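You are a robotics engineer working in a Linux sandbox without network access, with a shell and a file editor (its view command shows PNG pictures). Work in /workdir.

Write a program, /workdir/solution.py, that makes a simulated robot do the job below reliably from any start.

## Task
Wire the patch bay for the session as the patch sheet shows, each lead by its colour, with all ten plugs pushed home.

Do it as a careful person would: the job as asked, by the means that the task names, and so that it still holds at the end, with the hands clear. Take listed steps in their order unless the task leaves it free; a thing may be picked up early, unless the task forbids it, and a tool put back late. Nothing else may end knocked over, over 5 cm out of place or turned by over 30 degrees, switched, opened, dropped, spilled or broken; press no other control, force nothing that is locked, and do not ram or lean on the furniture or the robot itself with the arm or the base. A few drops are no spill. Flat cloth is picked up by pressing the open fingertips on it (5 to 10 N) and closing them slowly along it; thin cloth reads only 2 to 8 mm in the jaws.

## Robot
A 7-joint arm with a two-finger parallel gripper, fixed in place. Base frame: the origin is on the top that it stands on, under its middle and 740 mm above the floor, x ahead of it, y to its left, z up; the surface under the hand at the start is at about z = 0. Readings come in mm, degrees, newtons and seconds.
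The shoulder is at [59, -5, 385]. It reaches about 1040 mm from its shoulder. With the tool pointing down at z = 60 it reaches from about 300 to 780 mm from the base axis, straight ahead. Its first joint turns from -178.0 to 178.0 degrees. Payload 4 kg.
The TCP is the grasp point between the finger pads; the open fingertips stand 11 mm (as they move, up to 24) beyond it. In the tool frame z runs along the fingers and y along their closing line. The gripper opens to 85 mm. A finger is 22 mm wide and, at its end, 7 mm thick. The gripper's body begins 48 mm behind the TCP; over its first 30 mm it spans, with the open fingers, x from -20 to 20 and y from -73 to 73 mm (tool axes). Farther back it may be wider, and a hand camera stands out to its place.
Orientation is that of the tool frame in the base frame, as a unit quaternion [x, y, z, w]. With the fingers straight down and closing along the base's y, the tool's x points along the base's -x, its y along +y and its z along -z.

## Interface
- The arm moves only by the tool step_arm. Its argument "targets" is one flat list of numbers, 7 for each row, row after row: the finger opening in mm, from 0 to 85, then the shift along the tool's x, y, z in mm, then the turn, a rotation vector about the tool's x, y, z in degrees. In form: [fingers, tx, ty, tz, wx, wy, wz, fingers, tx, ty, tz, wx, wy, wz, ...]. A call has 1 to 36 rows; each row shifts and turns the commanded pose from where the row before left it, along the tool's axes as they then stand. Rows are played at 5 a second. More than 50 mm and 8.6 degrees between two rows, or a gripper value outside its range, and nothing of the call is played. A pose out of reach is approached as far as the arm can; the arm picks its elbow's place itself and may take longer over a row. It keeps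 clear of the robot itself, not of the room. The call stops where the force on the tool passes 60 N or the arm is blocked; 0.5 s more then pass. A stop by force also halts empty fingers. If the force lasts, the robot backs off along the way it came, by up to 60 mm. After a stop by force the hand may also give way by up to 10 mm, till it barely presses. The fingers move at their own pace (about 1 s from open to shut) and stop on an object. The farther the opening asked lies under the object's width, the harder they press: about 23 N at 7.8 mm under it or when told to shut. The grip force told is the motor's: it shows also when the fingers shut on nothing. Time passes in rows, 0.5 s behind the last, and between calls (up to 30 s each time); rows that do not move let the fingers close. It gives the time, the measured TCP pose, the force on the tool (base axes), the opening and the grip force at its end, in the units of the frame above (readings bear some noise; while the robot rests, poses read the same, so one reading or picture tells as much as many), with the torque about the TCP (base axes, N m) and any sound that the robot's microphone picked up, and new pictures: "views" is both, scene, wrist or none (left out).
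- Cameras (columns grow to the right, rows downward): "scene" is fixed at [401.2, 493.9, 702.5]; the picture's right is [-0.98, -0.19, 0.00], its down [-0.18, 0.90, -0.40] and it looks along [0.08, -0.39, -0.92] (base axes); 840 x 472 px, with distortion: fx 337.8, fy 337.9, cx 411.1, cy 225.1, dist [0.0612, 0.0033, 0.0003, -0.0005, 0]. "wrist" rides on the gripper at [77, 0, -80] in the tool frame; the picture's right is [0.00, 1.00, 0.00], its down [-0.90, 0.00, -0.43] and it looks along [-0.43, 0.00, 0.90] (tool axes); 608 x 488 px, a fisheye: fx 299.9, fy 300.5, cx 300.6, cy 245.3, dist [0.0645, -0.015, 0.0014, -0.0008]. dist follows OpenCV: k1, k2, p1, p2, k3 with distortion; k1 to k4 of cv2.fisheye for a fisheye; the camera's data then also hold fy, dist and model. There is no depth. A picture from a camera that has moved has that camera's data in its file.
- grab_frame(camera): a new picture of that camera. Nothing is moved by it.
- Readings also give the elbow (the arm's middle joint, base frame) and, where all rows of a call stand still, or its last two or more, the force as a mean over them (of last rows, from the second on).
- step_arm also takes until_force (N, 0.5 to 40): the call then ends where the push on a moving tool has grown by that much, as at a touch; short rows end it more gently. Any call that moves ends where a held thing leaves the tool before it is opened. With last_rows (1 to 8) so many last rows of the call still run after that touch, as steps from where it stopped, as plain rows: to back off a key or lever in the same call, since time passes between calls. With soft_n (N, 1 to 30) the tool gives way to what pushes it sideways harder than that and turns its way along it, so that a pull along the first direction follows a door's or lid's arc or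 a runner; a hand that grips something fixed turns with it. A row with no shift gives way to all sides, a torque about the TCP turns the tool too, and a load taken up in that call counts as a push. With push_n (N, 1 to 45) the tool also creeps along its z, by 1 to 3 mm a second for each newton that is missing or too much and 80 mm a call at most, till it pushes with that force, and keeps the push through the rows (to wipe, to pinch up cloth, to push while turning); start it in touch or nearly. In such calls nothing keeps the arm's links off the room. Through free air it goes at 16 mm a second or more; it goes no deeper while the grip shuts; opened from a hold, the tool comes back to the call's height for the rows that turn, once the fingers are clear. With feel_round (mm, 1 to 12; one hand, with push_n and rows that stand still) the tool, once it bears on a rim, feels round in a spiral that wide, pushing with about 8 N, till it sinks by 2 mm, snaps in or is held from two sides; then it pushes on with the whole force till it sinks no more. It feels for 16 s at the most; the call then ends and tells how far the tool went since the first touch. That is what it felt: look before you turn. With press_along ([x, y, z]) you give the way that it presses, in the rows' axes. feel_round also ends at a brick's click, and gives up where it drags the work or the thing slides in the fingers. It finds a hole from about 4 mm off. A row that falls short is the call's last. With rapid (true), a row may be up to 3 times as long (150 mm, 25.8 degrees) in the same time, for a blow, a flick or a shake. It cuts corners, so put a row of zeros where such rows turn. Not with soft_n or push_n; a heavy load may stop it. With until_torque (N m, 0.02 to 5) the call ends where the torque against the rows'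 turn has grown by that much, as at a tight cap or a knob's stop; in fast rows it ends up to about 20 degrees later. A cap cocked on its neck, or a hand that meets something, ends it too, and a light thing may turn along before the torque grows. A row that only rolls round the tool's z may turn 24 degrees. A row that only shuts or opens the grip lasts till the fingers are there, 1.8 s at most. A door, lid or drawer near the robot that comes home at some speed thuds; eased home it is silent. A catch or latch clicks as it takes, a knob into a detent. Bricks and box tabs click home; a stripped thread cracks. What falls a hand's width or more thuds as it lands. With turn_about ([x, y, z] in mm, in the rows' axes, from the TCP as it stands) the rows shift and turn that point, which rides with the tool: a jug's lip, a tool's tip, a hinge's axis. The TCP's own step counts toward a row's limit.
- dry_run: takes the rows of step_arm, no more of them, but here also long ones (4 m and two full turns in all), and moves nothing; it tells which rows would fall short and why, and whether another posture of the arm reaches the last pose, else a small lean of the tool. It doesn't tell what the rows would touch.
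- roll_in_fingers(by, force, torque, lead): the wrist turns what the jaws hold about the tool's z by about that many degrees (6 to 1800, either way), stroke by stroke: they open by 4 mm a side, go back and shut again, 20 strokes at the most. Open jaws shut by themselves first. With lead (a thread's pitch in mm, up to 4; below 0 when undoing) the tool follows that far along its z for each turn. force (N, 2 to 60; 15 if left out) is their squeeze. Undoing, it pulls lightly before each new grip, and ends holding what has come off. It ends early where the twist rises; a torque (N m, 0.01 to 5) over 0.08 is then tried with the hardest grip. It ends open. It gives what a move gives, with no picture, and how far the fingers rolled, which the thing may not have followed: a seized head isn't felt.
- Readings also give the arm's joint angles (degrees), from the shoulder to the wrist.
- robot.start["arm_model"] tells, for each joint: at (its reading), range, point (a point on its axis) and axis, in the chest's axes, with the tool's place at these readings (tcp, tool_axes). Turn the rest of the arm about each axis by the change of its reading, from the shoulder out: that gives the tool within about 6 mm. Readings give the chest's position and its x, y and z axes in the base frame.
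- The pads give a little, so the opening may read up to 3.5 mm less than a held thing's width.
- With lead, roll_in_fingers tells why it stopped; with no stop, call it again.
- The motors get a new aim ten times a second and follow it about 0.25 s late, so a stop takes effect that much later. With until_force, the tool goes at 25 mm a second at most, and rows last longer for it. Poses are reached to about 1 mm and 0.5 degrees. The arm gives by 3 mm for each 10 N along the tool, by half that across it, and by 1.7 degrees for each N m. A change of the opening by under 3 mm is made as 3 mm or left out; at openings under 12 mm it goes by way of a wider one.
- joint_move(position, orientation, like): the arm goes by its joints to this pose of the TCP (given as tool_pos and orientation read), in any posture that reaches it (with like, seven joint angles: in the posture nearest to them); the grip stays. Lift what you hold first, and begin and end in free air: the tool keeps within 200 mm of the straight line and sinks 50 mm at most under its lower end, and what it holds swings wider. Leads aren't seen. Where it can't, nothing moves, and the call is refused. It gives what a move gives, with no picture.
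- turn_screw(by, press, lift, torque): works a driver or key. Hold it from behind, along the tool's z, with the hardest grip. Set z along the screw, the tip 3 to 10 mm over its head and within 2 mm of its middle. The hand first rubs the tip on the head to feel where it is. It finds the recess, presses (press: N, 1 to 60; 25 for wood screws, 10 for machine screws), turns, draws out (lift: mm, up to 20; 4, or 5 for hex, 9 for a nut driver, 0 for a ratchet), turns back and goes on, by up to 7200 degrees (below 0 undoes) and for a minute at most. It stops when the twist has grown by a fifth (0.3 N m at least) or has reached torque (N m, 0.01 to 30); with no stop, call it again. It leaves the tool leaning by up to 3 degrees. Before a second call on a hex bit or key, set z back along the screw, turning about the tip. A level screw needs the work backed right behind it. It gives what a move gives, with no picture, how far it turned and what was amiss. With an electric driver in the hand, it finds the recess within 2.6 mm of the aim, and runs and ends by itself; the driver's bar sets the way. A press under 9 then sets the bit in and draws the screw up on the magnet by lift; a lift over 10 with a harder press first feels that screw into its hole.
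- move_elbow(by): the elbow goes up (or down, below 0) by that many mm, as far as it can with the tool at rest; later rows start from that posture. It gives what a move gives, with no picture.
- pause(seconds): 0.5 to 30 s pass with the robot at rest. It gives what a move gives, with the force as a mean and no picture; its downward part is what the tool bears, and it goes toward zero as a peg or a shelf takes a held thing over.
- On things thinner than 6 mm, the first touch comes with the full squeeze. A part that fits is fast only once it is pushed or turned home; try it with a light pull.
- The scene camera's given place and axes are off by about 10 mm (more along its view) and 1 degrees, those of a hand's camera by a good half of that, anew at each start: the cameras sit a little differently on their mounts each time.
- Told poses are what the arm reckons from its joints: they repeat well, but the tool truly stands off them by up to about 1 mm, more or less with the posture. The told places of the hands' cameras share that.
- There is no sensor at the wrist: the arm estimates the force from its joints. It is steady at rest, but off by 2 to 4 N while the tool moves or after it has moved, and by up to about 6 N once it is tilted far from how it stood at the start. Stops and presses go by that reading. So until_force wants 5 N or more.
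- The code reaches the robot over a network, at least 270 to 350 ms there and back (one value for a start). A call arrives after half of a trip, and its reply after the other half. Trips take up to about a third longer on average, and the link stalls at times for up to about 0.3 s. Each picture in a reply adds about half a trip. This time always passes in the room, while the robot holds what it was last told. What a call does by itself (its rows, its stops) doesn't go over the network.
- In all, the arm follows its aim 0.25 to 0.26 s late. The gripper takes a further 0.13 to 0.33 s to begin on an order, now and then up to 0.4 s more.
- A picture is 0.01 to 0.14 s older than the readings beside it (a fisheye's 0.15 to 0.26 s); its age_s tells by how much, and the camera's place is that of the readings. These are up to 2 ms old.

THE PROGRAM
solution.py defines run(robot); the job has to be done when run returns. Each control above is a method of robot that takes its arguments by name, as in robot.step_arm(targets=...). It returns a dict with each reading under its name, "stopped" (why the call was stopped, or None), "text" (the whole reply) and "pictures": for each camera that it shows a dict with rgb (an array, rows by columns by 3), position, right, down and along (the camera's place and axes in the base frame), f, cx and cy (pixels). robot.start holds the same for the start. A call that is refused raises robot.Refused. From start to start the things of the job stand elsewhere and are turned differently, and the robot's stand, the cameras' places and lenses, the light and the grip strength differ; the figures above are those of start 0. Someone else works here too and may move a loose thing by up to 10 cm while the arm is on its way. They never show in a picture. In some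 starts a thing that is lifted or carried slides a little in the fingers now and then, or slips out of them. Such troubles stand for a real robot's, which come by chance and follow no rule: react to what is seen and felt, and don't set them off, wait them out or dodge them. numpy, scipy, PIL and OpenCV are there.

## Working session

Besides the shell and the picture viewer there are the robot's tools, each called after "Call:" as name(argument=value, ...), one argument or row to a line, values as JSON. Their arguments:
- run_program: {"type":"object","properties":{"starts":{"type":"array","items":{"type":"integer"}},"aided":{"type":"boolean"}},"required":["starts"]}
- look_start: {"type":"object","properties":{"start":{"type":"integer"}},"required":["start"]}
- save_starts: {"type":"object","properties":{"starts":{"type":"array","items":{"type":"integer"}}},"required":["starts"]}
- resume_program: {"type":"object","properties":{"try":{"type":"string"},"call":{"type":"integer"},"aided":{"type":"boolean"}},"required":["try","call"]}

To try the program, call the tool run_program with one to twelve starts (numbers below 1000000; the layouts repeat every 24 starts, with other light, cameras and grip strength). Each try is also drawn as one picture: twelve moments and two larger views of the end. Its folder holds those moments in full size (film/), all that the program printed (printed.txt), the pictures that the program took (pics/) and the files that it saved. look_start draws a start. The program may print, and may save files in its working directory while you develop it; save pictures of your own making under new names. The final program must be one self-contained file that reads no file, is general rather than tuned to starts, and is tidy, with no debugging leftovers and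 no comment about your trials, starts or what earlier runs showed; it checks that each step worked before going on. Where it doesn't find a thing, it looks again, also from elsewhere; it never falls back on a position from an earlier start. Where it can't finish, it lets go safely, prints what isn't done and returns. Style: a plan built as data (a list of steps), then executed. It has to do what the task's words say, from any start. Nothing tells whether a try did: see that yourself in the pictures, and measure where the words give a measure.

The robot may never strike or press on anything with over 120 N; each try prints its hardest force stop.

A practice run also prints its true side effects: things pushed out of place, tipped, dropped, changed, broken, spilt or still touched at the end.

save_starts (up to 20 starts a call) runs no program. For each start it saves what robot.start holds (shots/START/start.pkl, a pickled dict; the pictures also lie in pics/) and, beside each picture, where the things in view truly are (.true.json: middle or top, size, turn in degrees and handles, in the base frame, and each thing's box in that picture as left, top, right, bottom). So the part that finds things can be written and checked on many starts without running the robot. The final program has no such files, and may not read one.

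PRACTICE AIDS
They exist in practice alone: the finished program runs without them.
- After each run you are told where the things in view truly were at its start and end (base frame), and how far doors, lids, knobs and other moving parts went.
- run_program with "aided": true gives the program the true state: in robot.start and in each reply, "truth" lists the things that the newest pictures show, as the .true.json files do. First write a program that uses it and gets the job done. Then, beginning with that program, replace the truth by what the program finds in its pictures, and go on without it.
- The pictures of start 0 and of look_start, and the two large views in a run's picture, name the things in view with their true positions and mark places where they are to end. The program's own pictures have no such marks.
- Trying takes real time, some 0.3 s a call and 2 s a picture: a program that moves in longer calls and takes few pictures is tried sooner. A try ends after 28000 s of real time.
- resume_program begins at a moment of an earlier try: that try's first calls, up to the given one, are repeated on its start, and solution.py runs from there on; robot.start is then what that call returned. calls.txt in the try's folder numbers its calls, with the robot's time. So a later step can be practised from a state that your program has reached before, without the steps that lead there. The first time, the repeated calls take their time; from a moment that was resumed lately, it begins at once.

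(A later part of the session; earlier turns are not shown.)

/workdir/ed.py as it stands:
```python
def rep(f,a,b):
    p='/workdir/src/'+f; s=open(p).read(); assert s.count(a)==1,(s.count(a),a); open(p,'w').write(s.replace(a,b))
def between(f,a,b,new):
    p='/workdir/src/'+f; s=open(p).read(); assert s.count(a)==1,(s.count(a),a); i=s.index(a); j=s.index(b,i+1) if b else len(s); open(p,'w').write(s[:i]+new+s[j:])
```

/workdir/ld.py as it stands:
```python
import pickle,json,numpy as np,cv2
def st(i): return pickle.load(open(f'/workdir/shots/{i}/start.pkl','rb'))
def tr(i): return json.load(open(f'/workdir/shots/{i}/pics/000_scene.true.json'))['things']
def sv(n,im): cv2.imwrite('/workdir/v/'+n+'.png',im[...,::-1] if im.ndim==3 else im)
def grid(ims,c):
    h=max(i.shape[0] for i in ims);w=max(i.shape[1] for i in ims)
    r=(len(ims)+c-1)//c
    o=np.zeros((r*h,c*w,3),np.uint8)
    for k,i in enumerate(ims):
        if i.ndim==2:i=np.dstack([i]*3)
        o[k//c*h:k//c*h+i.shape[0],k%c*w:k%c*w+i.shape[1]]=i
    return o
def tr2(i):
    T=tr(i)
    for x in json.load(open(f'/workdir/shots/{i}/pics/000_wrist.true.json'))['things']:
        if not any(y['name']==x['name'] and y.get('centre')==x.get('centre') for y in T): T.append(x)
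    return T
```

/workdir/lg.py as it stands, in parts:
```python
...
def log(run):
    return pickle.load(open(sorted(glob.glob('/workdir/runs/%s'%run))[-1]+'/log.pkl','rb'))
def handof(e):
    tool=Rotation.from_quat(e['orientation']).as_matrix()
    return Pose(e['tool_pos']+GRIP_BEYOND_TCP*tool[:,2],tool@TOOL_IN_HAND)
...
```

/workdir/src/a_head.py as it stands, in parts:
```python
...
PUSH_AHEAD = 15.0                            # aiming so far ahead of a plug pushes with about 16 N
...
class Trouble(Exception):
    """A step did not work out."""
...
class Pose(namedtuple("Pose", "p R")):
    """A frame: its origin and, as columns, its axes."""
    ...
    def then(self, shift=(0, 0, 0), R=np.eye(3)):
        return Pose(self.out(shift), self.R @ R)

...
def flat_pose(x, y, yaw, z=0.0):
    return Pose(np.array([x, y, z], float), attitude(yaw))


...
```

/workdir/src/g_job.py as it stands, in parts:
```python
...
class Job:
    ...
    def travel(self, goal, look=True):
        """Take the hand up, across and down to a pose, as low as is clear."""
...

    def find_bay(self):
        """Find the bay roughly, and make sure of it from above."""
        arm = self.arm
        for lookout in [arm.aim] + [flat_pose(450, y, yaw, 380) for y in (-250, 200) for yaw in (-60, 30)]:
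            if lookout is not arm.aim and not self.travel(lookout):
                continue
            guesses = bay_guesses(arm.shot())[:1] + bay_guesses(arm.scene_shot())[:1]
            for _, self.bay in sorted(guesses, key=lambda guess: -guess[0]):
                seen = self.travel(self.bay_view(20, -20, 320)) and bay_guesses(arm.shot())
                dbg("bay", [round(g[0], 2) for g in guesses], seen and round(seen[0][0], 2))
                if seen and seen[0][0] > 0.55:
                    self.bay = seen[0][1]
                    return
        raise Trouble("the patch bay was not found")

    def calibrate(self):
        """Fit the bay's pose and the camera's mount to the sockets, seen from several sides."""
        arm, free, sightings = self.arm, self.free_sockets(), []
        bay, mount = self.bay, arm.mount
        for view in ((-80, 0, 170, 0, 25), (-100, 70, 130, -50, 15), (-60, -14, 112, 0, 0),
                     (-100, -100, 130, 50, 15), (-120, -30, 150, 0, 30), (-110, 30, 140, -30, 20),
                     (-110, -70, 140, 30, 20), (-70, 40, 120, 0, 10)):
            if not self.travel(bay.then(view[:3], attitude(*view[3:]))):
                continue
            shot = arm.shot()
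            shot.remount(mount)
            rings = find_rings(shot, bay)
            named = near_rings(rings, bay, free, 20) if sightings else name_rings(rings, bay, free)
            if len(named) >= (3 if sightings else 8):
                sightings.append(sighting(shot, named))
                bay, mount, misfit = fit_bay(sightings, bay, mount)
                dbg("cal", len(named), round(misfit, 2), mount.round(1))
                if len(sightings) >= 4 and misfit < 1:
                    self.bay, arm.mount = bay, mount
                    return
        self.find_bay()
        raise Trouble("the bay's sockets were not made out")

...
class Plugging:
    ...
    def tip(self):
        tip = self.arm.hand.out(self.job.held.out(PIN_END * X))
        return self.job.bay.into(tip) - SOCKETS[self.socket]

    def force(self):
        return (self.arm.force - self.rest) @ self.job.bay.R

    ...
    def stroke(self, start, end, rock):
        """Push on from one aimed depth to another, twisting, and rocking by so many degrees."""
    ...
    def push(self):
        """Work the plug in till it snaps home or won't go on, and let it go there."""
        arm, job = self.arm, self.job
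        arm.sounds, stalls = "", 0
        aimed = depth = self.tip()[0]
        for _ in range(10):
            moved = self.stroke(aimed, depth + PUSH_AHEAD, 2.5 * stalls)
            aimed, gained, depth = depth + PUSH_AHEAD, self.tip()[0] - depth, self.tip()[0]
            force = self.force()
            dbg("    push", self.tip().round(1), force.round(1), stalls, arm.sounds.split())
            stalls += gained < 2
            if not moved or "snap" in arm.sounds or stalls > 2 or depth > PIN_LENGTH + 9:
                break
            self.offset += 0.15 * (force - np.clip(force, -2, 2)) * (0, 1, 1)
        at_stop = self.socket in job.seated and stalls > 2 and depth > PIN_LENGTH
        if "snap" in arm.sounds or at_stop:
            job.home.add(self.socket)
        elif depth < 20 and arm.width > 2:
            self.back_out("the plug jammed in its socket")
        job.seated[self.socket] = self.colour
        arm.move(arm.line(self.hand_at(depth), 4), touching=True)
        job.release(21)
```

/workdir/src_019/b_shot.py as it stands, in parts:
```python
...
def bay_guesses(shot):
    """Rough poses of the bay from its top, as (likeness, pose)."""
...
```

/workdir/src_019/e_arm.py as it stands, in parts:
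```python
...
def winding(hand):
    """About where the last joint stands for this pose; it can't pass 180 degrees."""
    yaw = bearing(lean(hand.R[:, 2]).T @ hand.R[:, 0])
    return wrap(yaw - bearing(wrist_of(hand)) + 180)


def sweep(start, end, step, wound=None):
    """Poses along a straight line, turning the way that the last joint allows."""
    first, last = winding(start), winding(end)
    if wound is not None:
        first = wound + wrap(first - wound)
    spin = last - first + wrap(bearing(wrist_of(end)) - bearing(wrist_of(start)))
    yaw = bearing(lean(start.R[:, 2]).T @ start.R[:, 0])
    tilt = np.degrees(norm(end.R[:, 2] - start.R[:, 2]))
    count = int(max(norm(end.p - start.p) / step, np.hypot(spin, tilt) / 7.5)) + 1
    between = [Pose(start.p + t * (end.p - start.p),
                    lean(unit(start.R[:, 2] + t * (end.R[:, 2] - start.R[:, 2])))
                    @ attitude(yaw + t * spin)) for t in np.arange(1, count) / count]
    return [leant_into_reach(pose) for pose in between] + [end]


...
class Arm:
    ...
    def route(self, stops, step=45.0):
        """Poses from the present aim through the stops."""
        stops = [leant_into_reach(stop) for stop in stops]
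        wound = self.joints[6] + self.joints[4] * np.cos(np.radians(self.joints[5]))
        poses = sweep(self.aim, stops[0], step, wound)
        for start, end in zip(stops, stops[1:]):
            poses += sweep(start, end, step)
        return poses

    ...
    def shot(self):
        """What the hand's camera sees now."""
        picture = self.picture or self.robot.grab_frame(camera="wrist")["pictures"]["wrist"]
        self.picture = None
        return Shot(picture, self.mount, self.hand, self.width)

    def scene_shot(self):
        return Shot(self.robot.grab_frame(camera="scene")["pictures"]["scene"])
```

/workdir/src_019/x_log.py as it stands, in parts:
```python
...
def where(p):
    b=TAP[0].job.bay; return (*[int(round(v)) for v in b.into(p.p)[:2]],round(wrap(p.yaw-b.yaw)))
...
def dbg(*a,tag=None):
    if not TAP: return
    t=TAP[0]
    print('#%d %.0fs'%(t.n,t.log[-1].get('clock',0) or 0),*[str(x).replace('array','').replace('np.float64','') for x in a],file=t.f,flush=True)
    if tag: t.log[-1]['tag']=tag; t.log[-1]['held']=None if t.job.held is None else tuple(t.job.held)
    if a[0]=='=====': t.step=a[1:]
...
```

View /workdir/v/a.png

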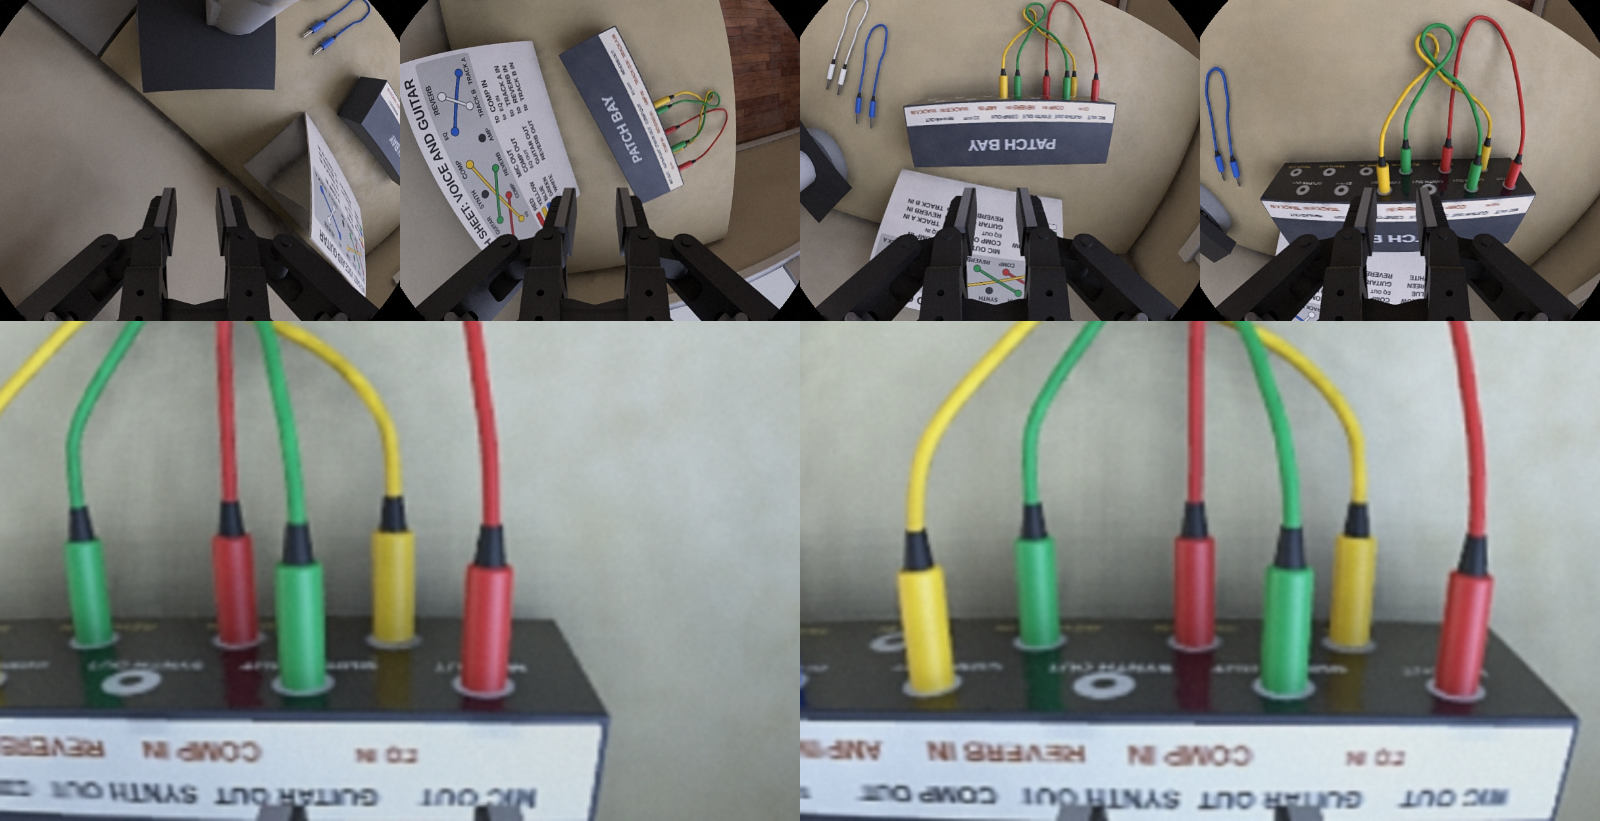

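```bash
cd /workdir && python3 - <<'E'
import glob,re,numpy as np,json
R=[]
for d in sorted(glob.glob('runs/01[78]*')):
    cur=None; info={}
    for l in open(d+'/dbg.txt'):
        if '=====' in l: w=re.findall(r'\w+',l.split('=====')[1]); cur=w[0][0].upper()+w[1][0]+w[2]; info.setdefault(cur,dict(g=[],p=[]))
        elif ' push ' in l:
            m=re.findall(r'\[(.*?)\]',l); info[cur]['p'].append((float(m[0].split()[0]),float(m[1].split()[0])))
        elif ' gap ' in l and 'None' not in l: info[cur]['g'].append(float(l.split()[-1]))
    for k,v in info.items(): R.append((round(np.mean(v['g'][-2:]),2),d[5:],k,v['p'][-3:]))
R.sort(reverse=True)
for r in R[:14]: print(*r)
a=np.array([(r[0],r[3][-1][1]) for r in R])
for lo,hi in((-25,-16),(-16,-13),(-13,-10),(-10,-8),(-8,0)): s=a[(a[:,1]>=lo)&(a[:,1]<hi),0]; print(lo,hi,len(s),s.mean().round(2),(s>1.2).sum())
for f in sorted(glob.glob('runs/019_start126/pics/*_wrist.json')):
    n=int(f.split('/')[-1][:3])
    if 135<n<176:
        j=json.load(open(f)); print(n,np.round(j['position']),end='; ')
E
```

```text
2.0 018_start20 Go1 [(18.3, -8.7), (20.0, -15.5), (29.5, -7.4)]
2.0 018_start18 Ri1 [(17.0, -7.4), (18.9, -13.6), (28.3, -5.1)]
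1.78 017_start4 Yi0 [(18.7, -11.3), (24.9, -7.9), (31.4, -9.1)]
1.75 018_start38 Go1 [(21.3, -14.2), (26.2, -11.4), (30.8, -11.6)]
1.75 018_start16 Go1 [(18.4, -9.3), (20.2, -14.3), (29.5, -7.3)]
1.51 017_start10 Ro0 [(18.5, -6.4), (20.5, -14.5), (29.4, -5.4)]
1.5 017_start12 Ri1 [(17.8, -9.0), (19.7, -16.5), (29.4, -7.1)]
1.5 017_start1 Wo5 [(18.7, -9.9), (29.1, -11.2)]
1.49 018_start21 Yo3 [(20.5, -14.3), (25.9, -10.0), (31.2, -10.2)]
1.33 018_start71 Yo3 [(19.3, -7.0), (27.0, -8.2), (31.3, -12.4)]
1.28 017_start1 Yo3 [(20.7, -15.9), (26.8, -11.0), (30.8, -15.7)]
1.26 018_start21 Yi0 [(18.7, -12.9), (28.1, -6.0), (30.5, -13.7)]
1.26 018_start21 Ro0 [(22.7, -12.5), (28.1, -10.8), (31.5, -12.2)]
1.26 017_start37 Yo3 [(18.8, -7.2), (27.5, -8.7), (30.2, -15.1)]
-25 -16 31 0.49 0
-16 -13 90 0.62 5
-13 -10 95 0.71 12
-10 -8 13 0.97 2
-8 0 11 1.25 6
138 [ 691. -156.  289.]; 139 [ 739. -161.  187.]; 146 [646. -61. 248.]; 147 [678. -57. 108.]; 157 [ 718. -193.  188.]; 159 [ 719. -192.  190.]; 161 [ 719. -192.  191.]; 162 [  -4. -108.  416.]; 163 [ 412. -182.  479.]; 165 [ 558. -136.  418.]; 166 [653. -44. 253.]; 167 [ 621. -109.  289.]; 168 [374.  47. 196.]; 173 [511.  28. 248.]; 174 [516.  39. 119.]; 
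```

```bash
cd /workdir && python3 - <<'E'
import glob,cv2,numpy as np,json
d='/workdir/runs/019_start126/'
print(' '.join(f.split('/')[-1][:5] for f in sorted(glob.glob(d+'pics/*.png')) if 140<int(f.split('/')[-1][:3])<170))
for n in (147,157,159,161,162,163):
    j=json.load(open(d+'pics/%03d_wrist.json'%n)); print(n,j['position'],j['along'],j['right'])
r=lambda f:cv2.resize(cv2.imread(f),(400,321))
F=[f for f in sorted(glob.glob(d+'pics/*.png')) if 146<int(f.split('/')[-1][:3])<165][:8]
print([f[-13:] for f in F])
cv2.imwrite('/workdir/v/a.png',np.vstack([np.hstack([r(f) for f in F[k:k+4]]) for k in (0,4)]))
E
grep -n -B14 -A14 -m2 'grab_frame' <(tail -n +20 runs/019_start126/calls.txt) | awk '{print $1,$2,substr($4,1,4)}' | sed 's/^[0-9]*[-:]//' | tr '\n' ';'
```

```text
146_w 147_w 157_w 159_w 160_s 161_w 162_w 163_w 164_s 165_w 166_w 167_w 168_w
147 [678.5, -56.9, 108.1] [-0.5538, -0.4129, -0.7231] [0.7955, -0.519, -0.313]
157 [717.8, -193.3, 188.4] [-0.7156, 0.1205, -0.688] [-0.3325, -0.925, 0.184]
159 [719.1, -191.8, 189.6] [-0.716, 0.1204, -0.6877] [-0.3327, -0.9249, 0.1844]
161 [719.1, -191.9, 190.7] [-0.7158, 0.1207, -0.6878] [-0.3328, -0.9249, 0.184]
162 [-4.2, -108.0, 416.2] [-0.0107, -0.4254, -0.905] [0.9995, -0.0315, 0.0029]
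163 [412.3, -182.1, 478.8] [0.2134, -0.3711, -0.9037] [0.8667, 0.4987, -0.0001]
['147_wrist.png', '157_wrist.png', '159_wrist.png', '160_scene.png', '161_wrist.png', '162_wrist.png', '163_wrist.png', '164_scene.png']
20 93.8 step;21 95.3 step;22 97.8 step;23 100.2 step;24 103.7 step;25 110.3 step;26 111.9 step;27 113.3 step;28 115.1 step;29 118.5 step;30 120.7 step;31 131.7 step;32 132.0 grab;33 135.6 step;34 139.3 step;35 142.1 step;36 144.1 step;37 146.1 step;38 147.9 step;39 149.5 step;40 151.7 step;41 153.5 step;42 157.3 step;43 163.6 step;44 165.4 step;45 176.2 step;46 176.5 grab;47 179.5 step;48 183.3 step;49 186.6 step;50 188.8 step;51 190.9 step;52 193.1 step;53 194.9 step;54 196.5 step;55 198.5 step;56 200.7 step;57 205.4 step;58 211.9 step;59 213.5 step;60 214.9 step;
```

View /workdir/v/a.png

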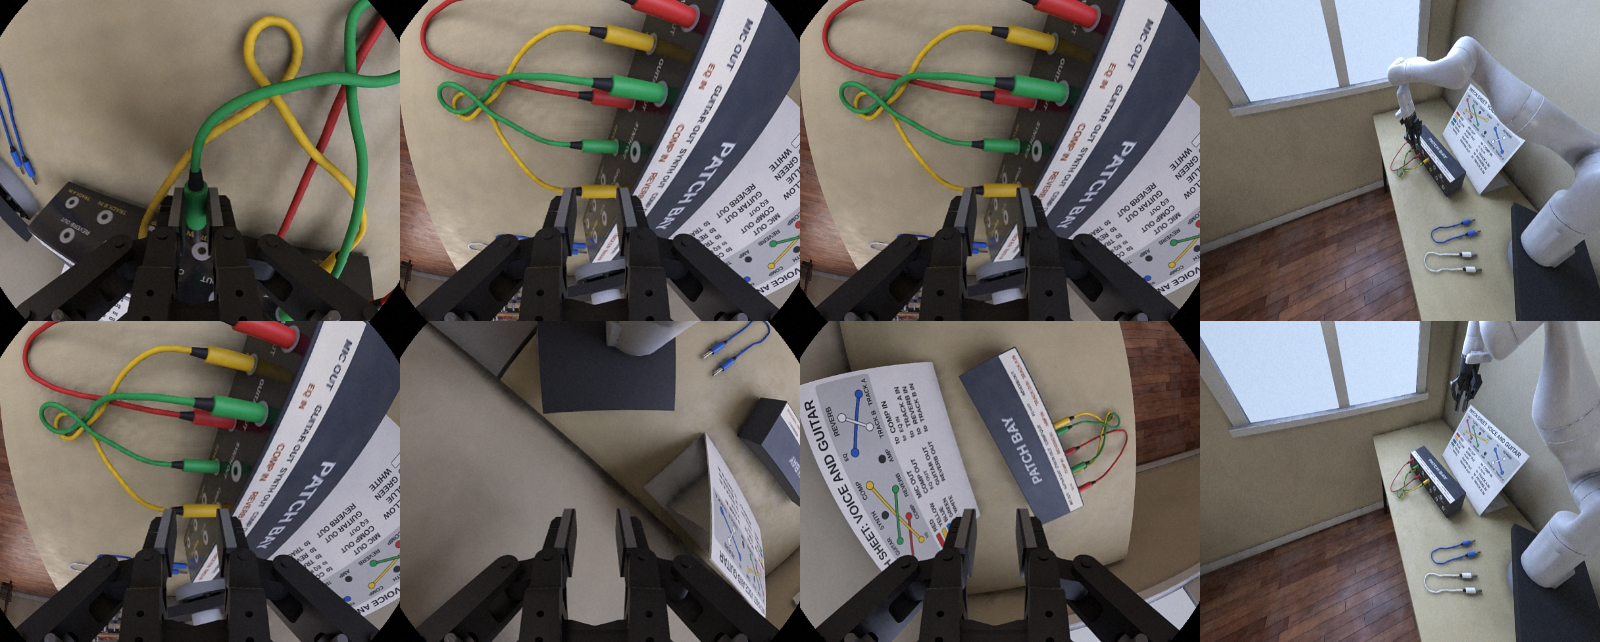

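```bash
cd /workdir && awk '$1>=105 && $1<=135 {print $1,$2,substr($4,1,4)}' runs/019_start126/calls.txt | tr '\n' ';'; python3 - <<'E'
from lg import *
A=[]
for d in sorted(glob.glob('/workdir/runs/018*')):
    L=pickle.load(open(d+'/log.pkl','rb'))
    for n,e in enumerate(L):
        if 'joint angles' in e and e.get('call')=='step_arm':
            j=e['joint angles']; h=handof(e); w=j[6]+j[4]*np.cos(np.radians(j[5]))
            A.append((round(abs(w-winding(h))),d[-7:],n,round(winding(h)),round(w),np.round(j).astype(int).tolist(),e['step']))
A.sort(key=lambda a:-a[0])
print()
for a in A[:40:4]: print(*a)
J=np.array([a[5] for a in A]); print(J.min(0),J.max(0)); print([ (x['range']) for x in L[0]['arm_model']['joints']] if 'joints' in L[0]['arm_model'] else L[0]['arm_model'])
E
```

```text
105 398.8 step;106 400.8 step;107 403.0 step;108 407.7 step;109 413.9 step;110 415.5 step;111 416.9 step;112 418.5 step;113 435.2 step;114 435.5 grab;115 439.5 step;116 443.2 step;117 446.0 step;118 448.0 step;119 450.0 step;120 451.8 step;121 453.4 step;122 455.6 step;123 463.6 step;124 465.1 step;125 467.1 step;126 468.2 step;127 470.3 grab;128 472.9 step;129 481.1 step;130 486.2 step;131 488.4 grab;132 493.0 step;133 497.1 step;134 499.3 step;135 503.1 step;
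170 start31 197 76 -94 [-10, 72, 61, 31, 124, -92, -90] ('red', ('out', 0))
142 start31 198 75 -67 [1, 66, 63, 55, 126, -84, -80] ('green', ('out', 1))
133 start25 97 73 -61 [0, 76, 49, 62, 134, -81, -82] ('green', ('in', 2))
130 start31 193 74 -56 [5, 62, 62, 64, 127, -81, -77] ('red', ('in', 1))
127 start18 92 129 2 [30, 85, 32, 22, 143, -72, -43] ('green', ('in', 2))
126 start25 173 77 -49 [-6, 60, 48, 59, 138, -77, -81] ('yellow', ('in', 0))
121 start18 96 75 -46 [44, 71, 38, 66, 139, -75, -81] ('green', ('in', 2))
119 start25 91 132 14 [-13, 86, 43, 23, 132, -67, -38] ('green', ('in', 2))
117 start25 88 76 -41 [0, 58, 54, 68, 135, -75, -76] ('green', ('out', 1))
116 start18 102 80 -36 [40, 70, 38, 68, 140, -74, -75] ('green', ('in', 2))
[ -72   -8  -77    3  -46  -92 -150] [ 86  92  77 140 144 107 134]
{'at': [-40.54, 22.52, 4.93, 88.04, -2.02, 69.51, -134.06], 'range': [[-175.0, 175.0], [-126.0, 126.0], [-175.0, 175.0], [2.0, 145.0], [-175.0, 175.0], [-117.0, 117.0], [-175.0, 175.0]], 'point': [[60.0, 0.0, -128.3], [56.5, -4.1, 0.0], [113.6, -61.3, 194.4], [179.4, -109.2, 388.5], [320.0, -244.7, 315.4], [389.3, -315.7, 278.3], [389.4, -315.6, 110.8]], 'axis': [[0.0, 0.0, 1.0], [0.65, 0.7599, 0.0], [-0.2911, 0.249, -0.9237], [0.708, 0.7055, -0.0329], [-0.653, 0.6717, 0.3499], [0.717, 0.6971, 0.0001], [-0.0001, 0.0, 1.0]], 'slides': [False, False, False, False, False, False, False], 'tcp': [389.5, -315.6, -31.2], 'tool_axes': [[-1.0, -0.0024, -0.0002], [-0.0024, 1.0, 0.0], [0.0001, 0.0, -1.0]]}
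```

```bash
cd /workdir && python3 - <<'E'
from lg import *
def wound(j):
    flip=180*np.round(j[4]/180); return j[6]+flip+(j[4]-flip)*np.cos(np.radians(j[5]))
E=[]
for d in sorted(glob.glob('/workdir/runs/01[678]*')):
    L=pickle.load(open(d+'/log.pkl','rb')); fl=[]; W=[]
    for n,e in enumerate(L):
        if 'joint angles' in e:
            j=e['joint angles']; w=winding(handof(e)); W.append(w); E.append((round(abs(wound(j)-w)),d[-11:],n,np.round(j).astype(int).tolist()))
            if abs(j[4])>90: fl.append(n)
    if fl:
        seg=np.split(fl,np.where(np.diff(fl)>2)[0]+1)
        print(d.split('/')[-1],round(min(W)),round(max(W)),[(int(s[0]),int(s[-1])) for s in seg])
    if d.endswith('018_start18'):
        for n in list(range(74,82))+list(range(100,108)):
            e=L[n]
            if 'joint angles' in e: print('   ',n,e['clock'],len(e['args'].get('targets',[]))//7,np.round(e['joint angles']).astype(int),round(winding(handof(e))),np.round(e['elbow']).astype(int),e['step'][0])
E.sort(reverse=True); print(*E[:3],sep='\n')
E
```

```text
016_start13 -134 143 [(14, 15)]
016_start5 -44 148 [(132, 133)]
016_start7 -132 146 [(166, 171)]
017_start1 -31 170 [(139, 144), (147, 151), (165, 172), (195, 198), (212, 215), (228, 229), (248, 255), (272, 272), (284, 286), (289, 297), (306, 312)]
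017_start10 -121 136 [(141, 145)]
017_start15 -139 130 [(13, 14), (146, 150)]
018_start16 -40 163 [(182, 189)]
018_start18 -13 157 [(68, 105), (108, 111), (141, 147), (151, 152)]
    74 291.3 9 [ 15  73  39  37 135 -68 -56] 109 [452  98 503] green
    75 293.8 5 [ 15  73  39  37 139 -73 -56] 110 [451  95 507] green
    76 300.3 24 [ 14  83  39  31 136 -68 -58] 110 [468  92 430] green
    77 301.9 2 [ 14  83  39  31 136 -68 -58] 110 [468  92 430] green
    78 325.7 32 [ 47  59  44  68 140 -68 -81] 75 [311 262 598] green
    80 329.2 8 [ 47  65  41  70 136 -60 -79] 75 [327 274 559] green
    81 333.1 14 [ 41  63  38  72 136 -59 -73] 79 [348 244 570] green
    100 396.1 6 [ 40  70  38  68 140 -74 -76] 80 [371 248 523] green
    101 398.0 5 [ 40  70  38  68 140 -73 -75] 80 [371 247 525] green
    102 399.6 2 [ 40  70  38  68 140 -74 -75] 80 [370 247 525] green
    103 401.8 7 [ 38  65  40  60 144 -85 -79] 81 [368 228 559] green
    104 403.9 6 [ 50  46  45  89 144 -61 -73] 78 [263 229 674] green
    105 407.9 11 [ 86  35  39 137 122 -25 -89] 31 [ 85 245 726] blue
    106 414.5 24 [ 75  54  24 137  68 -21 -37] 32 [154 330 629] blue
    107 416.3 2 [ 75  54  24 137  68 -21 -37] 32 [154 330 629] blue
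018_start19 -36 176 [(62, 66), (102, 103), (139, 143)]
018_start20 -169 127 [(64, 64), (139, 145)]
018_start25 -119 144 [(69, 108), (112, 124), (127, 183)]
018_start31 -145 145 [(169, 169), (176, 202)]
018_start38 -179 124 [(73, 74)]
(339, '018_start38', 0, [-34, 41, -60, 85, 36, 75, 150])
(178, '/017_start1', 172, [174, -92, 126, 22, 104, 98, 104])
(175, '/017_start1', 151, [170, -90, 124, 26, 100, 96, 59])
```

```bash
cd /workdir && grep -h 's bay \[' runs/01[678]*/dbg.txt | sed 's/.*bay //; s/[() ]//g' | tr '\n' ' '; echo; grep -h -i 'no way\|blocked\|short of\|nostrip\|no strip' runs/01[78]*/dbg.txt | cut -c1-150 | head; python3 - <<'E'
from lg import *
L=log('017_start1')
for n in list(range(114,152)):
    e=L[n]
    if e.get('call')=='step_arm': print(n,round(e['clock']),len(e['args'].get('targets',[]))//7,np.round(e['joint angles']).astype(int).tolist(),round(winding(handof(e))),round(winding(Pose(*e['aim']))),handof(e).p.round().astype(int).tolist(),str(e['stopped'])[:40])
E
```

```text
[0.75,0.76]0.79 [0.83,0.78]0.85 [0.77,0.72]0.81 [0.37,0.65]0.8 [0.37,0.65]0.8 [0.37,0.65]0.8 [0.36,0.65]0.8 [0.79,0.72]0.77 [0.82,0.79]0.83 [0.63,0.74]0.81 [0.72,0.73]0.79 [0.44,0.61]0.81 [0.75,0.77]0.81 [0.62,0.49]0.77 [0.78,0.66]0.69 [0.82,0.79]0.86 [0.67,0.84]0.68 [0.35,0.86]0.79 [0.4,0.87]0.79 [0.73,0.72]0.79 [0.64,0.66]0.72 [0.78,0.76]0.81 [0.71,0.75]0.83 [0.37,0.73]0.86 [0.41,0.76]0.83 [0.7,0.71]0.74 [0.75,0.74]0.79 [0.77,0.37]0.78 [0.71,0.73]0.82 [0.63,0.69]0.76 [0.73,0.71]0.76 [0.72,0.73]0.74 [0.75,0.73]0.83 [0.54,0.81]0.79 [0.53,0.69]0.75 [0.74,0.86]0.83 [0.83,0.76]0.84 [0.81,0.68]0.77 [0.63,0.8]0.8 [0.52,0.81]0.83 [0.67,0.75]0.8 [0.84,0.56]0.79 
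114 384 8 [-4, 69, 20, 41, -20, 73, 101] 93 93 [738, -126, 113] None
115 387 8 [-20, 76, 16, 22, -17, 80, 124] 120 120 [740, -278, 113] None
116 391 11 [7, 87, 44, 24, 0, 83, 73] 72 71 [721, -225, 92] None
117 394 10 [-20, 69, 26, 22, -24, 88, 82] 77 78 [725, -303, 216] None
118 396 4 [-13, 60, 26, 42, -22, 81, 82] 73 73 [688, -239, 220] None
119 401 10 [7, 87, 41, 24, 2, 84, 72] 72 71 [721, -225, 92] None
120 404 10 [-11, 52, 26, 60, -22, 72, 87] 75 76 [637, -236, 215] None
121 406 4 [-3, 45, 28, 75, -21, 65, 85] 70 70 [602, -172, 220] None
122 410 7 [-18, 68, 18, 33, -16, 81, 114] 109 109 [706, -262, 165] None
123 414 10 [7, 87, 43, 24, 1, 84, 72] 72 71 [721, -226, 92] None
124 417 10 [-23, 72, 21, 18, -21, 68, 82] 78 79 [817, -372, 217] None
125 419 4 [-20, 69, 20, 22, -20, 78, 80] 76 76 [774, -305, 219] None
126 424 10 [8, 86, 41, 27, 2, 82, 72] 72 71 [717, -225, 91] None
127 428 15 [55, -2, 39, 130, 2, 52, 35] 37 39 [294, 65, 285] None
128 431 10 [5, 37, 39, 80, -24, 72, 88] 69 69 [562, -152, 289] None
129 434 9 [-21, 68, 34, 12, -34, 80, 81] 77 77 [805, -338, 291] None
130 439 10 [10, 87, 53, 29, -9, 81, 75] 72 71 [716, -222, 91] None
131 445 16 [51, -28, 45, 141, 22, 61, 32] 72 77 [204, -52, 285] None
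132 448 10 [108, -45, 113, 87, 42, 77, 53] 86 86 [468, -273, 289] None
133 451 9 [138, -71, 120, 13, 59, 85, 83] 87 88 [711, -459, 291] None
134 456 10 [172, -87, 143, 26, 80, 92, 57] 70 70 [719, -223, 92] None
135 463 23 [168, -92, 146, 27, 81, 85, 57] 76 77 [710, -275, 25] stopped in row 21: the force on the tool
136 465 8 [173, -87, 143, 25, 80, 93, 58] 71 71 [725, -208, 95] None
137 468 9 [142, -58, 125, 81, 54, 75, 26] 61 61 [577, -124, 166] None
138 472 7 [142, -80, 98, 34, 78, 94, 92] 111 111 [707, -262, 164] None
139 476 7 [151, -81, 112, 53, 92, 90, 64] 93 93 [711, -216, 107] None
140 482 23 [150, -89, 115, 49, 96, 82, 65] 97 97 [710, -253, 15] stopped in row 22: the force on the tool
141 484 2 [150, -89, 115, 49, 96, 82, 65] 96 97 [710, -252, 15] None
142 485 2 [150, -89, 115, 49, 96, 82, 65] 96 97 [710, -252, 14] None
143 488 8 [152, -81, 112, 52, 92, 90, 64] 93 93 [712, -208, 109] None
144 490 5 [153, -80, 111, 52, 91, 91, 64] 92 92 [713, -202, 123] None
145 492 9 [136, -71, 101, 82, 73, 92, 17] 61 62 [574, -128, 168] None
146 497 7 [143, -81, 96, 30, 80, 95, 90] 106 106 [711, -269, 165] None
147 501 6 [146, -81, 107, 57, 92, 88, 69] 101 101 [707, -216, 109] None
148 506 23 [146, -89, 110, 53, 96, 81, 71] 104 104 [710, -245, 18] stopped in row 23: the force on the tool
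149 509 8 [147, -80, 107, 57, 91, 88, 69] 101 101 [709, -210, 115] None
150 512 9 [136, -72, 100, 82, 74, 93, 17] 61 62 [574, -129, 170] None
151 516 9 [170, -90, 124, 26, 100, 96, 59] 73 72 [725, -225, 91] None
```

```bash
cd /workdir && python3 - <<'E'
from ed import *
f='e_arm.py'
rep(f,'''    if wound is not None:
''','''    if wound is not None and abs(first) > 130:    # so near its stop, only the joints tell on which side
''')
rep(f,'''        wound = self.joints[6] + self.joints[4] * np.cos(np.radians(self.joints[5]))
''','''        forearm, bend, last = self.joints[4:]
        flip = 180 * round(forearm / 180)    # the wrist may be bent either way
        wound = last + flip + (forearm - flip) * np.cos(np.radians(bend))
''')
f='g_job.py'
between(f,'    def find_bay(self):','    def calibrate','''    def bay_sightings(self):
        """Rough poses of the bay: as remembered, then as seen from here and from lookouts."""
        arm = self.arm
        if self.bay is not None:
            yield self.bay
        for lookout in [None] + [flat_pose(450, y, yaw, 380) for y in (-250, 200) for yaw in (-60, 30)]:
            if lookout is None or self.travel(lookout):
                guesses = bay_guesses(arm.shot())[:1] + bay_guesses(arm.scene_shot())[:1]
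                dbg("guesses", [round(g[0], 2) for g in guesses])
                yield from (bay for likeness, bay in sorted(guesses, key=lambda g: -g[0]) if likeness > 0.45)

    def find_bay(self):
        """Find the bay roughly, and make sure of it from above."""
        known = self.bay
        for guess in self.bay_sightings():
            self.bay = known or guess
            seen = self.travel(guess.then((20, -20, 320))) and bay_guesses(self.arm.shot())
            dbg("bay", seen and round(seen[0][0], 2))
            if seen and seen[0][0] > 0.55:
                self.bay = seen[0][1]
                return
        self.bay = known
        raise Trouble("the patch bay was not found")

''')
rep(f,'''        at_stop = self.socket in job.seated''','''        if moved and "snap" in arm.sounds:    # it snaps a little before its seat
            self.stroke(aimed, depth + PUSH_AHEAD, 0)
            depth = self.tip()[0]
            dbg("    push on", self.tip().round(1), self.force().round(1))
        at_stop = self.socket in job.seated''')
E
./mk.sh src/x_log.py; rm -rf src_020; cp -r src src_020; sed -n '/    def push/,$p' src/g_job.py
```

```text
    def push(self):
        """Work the plug in till it snaps home or won't go on, and let it go there."""
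        arm, job = self.arm, self.job
        arm.sounds, stalls = "", 0
        aimed = depth = self.tip()[0]
        for _ in range(10):
            moved = self.stroke(aimed, depth + PUSH_AHEAD, 2.5 * stalls)
            aimed, gained, depth = depth + PUSH_AHEAD, self.tip()[0] - depth, self.tip()[0]
            force = self.force()
            dbg("    push", self.tip().round(1), force.round(1), stalls, arm.sounds.split())
            stalls += gained < 2
            if not moved or "snap" in arm.sounds or stalls > 2 or depth > PIN_LENGTH + 9:
                break
            self.offset += 0.15 * (force - np.clip(force, -2, 2)) * (0, 1, 1)
        if moved and "snap" in arm.sounds:    # it snaps a little before its seat
            self.stroke(aimed, depth + PUSH_AHEAD, 0)
            depth = self.tip()[0]
            dbg("    push on", self.tip().round(1), self.force().round(1))
        at_stop = self.socket in job.seated and stalls > 2 and depth > PIN_LENGTH
        if "snap" in arm.sounds or at_stop:
            job.home.add(self.socket)
        elif depth < 20 and arm.width > 2:
            self.back_out("the plug jammed in its socket")
        job.seated[self.socket] = self.colour
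        arm.move(arm.line(self.hand_at(depth), 4), touching=True)
        job.release(21)
```

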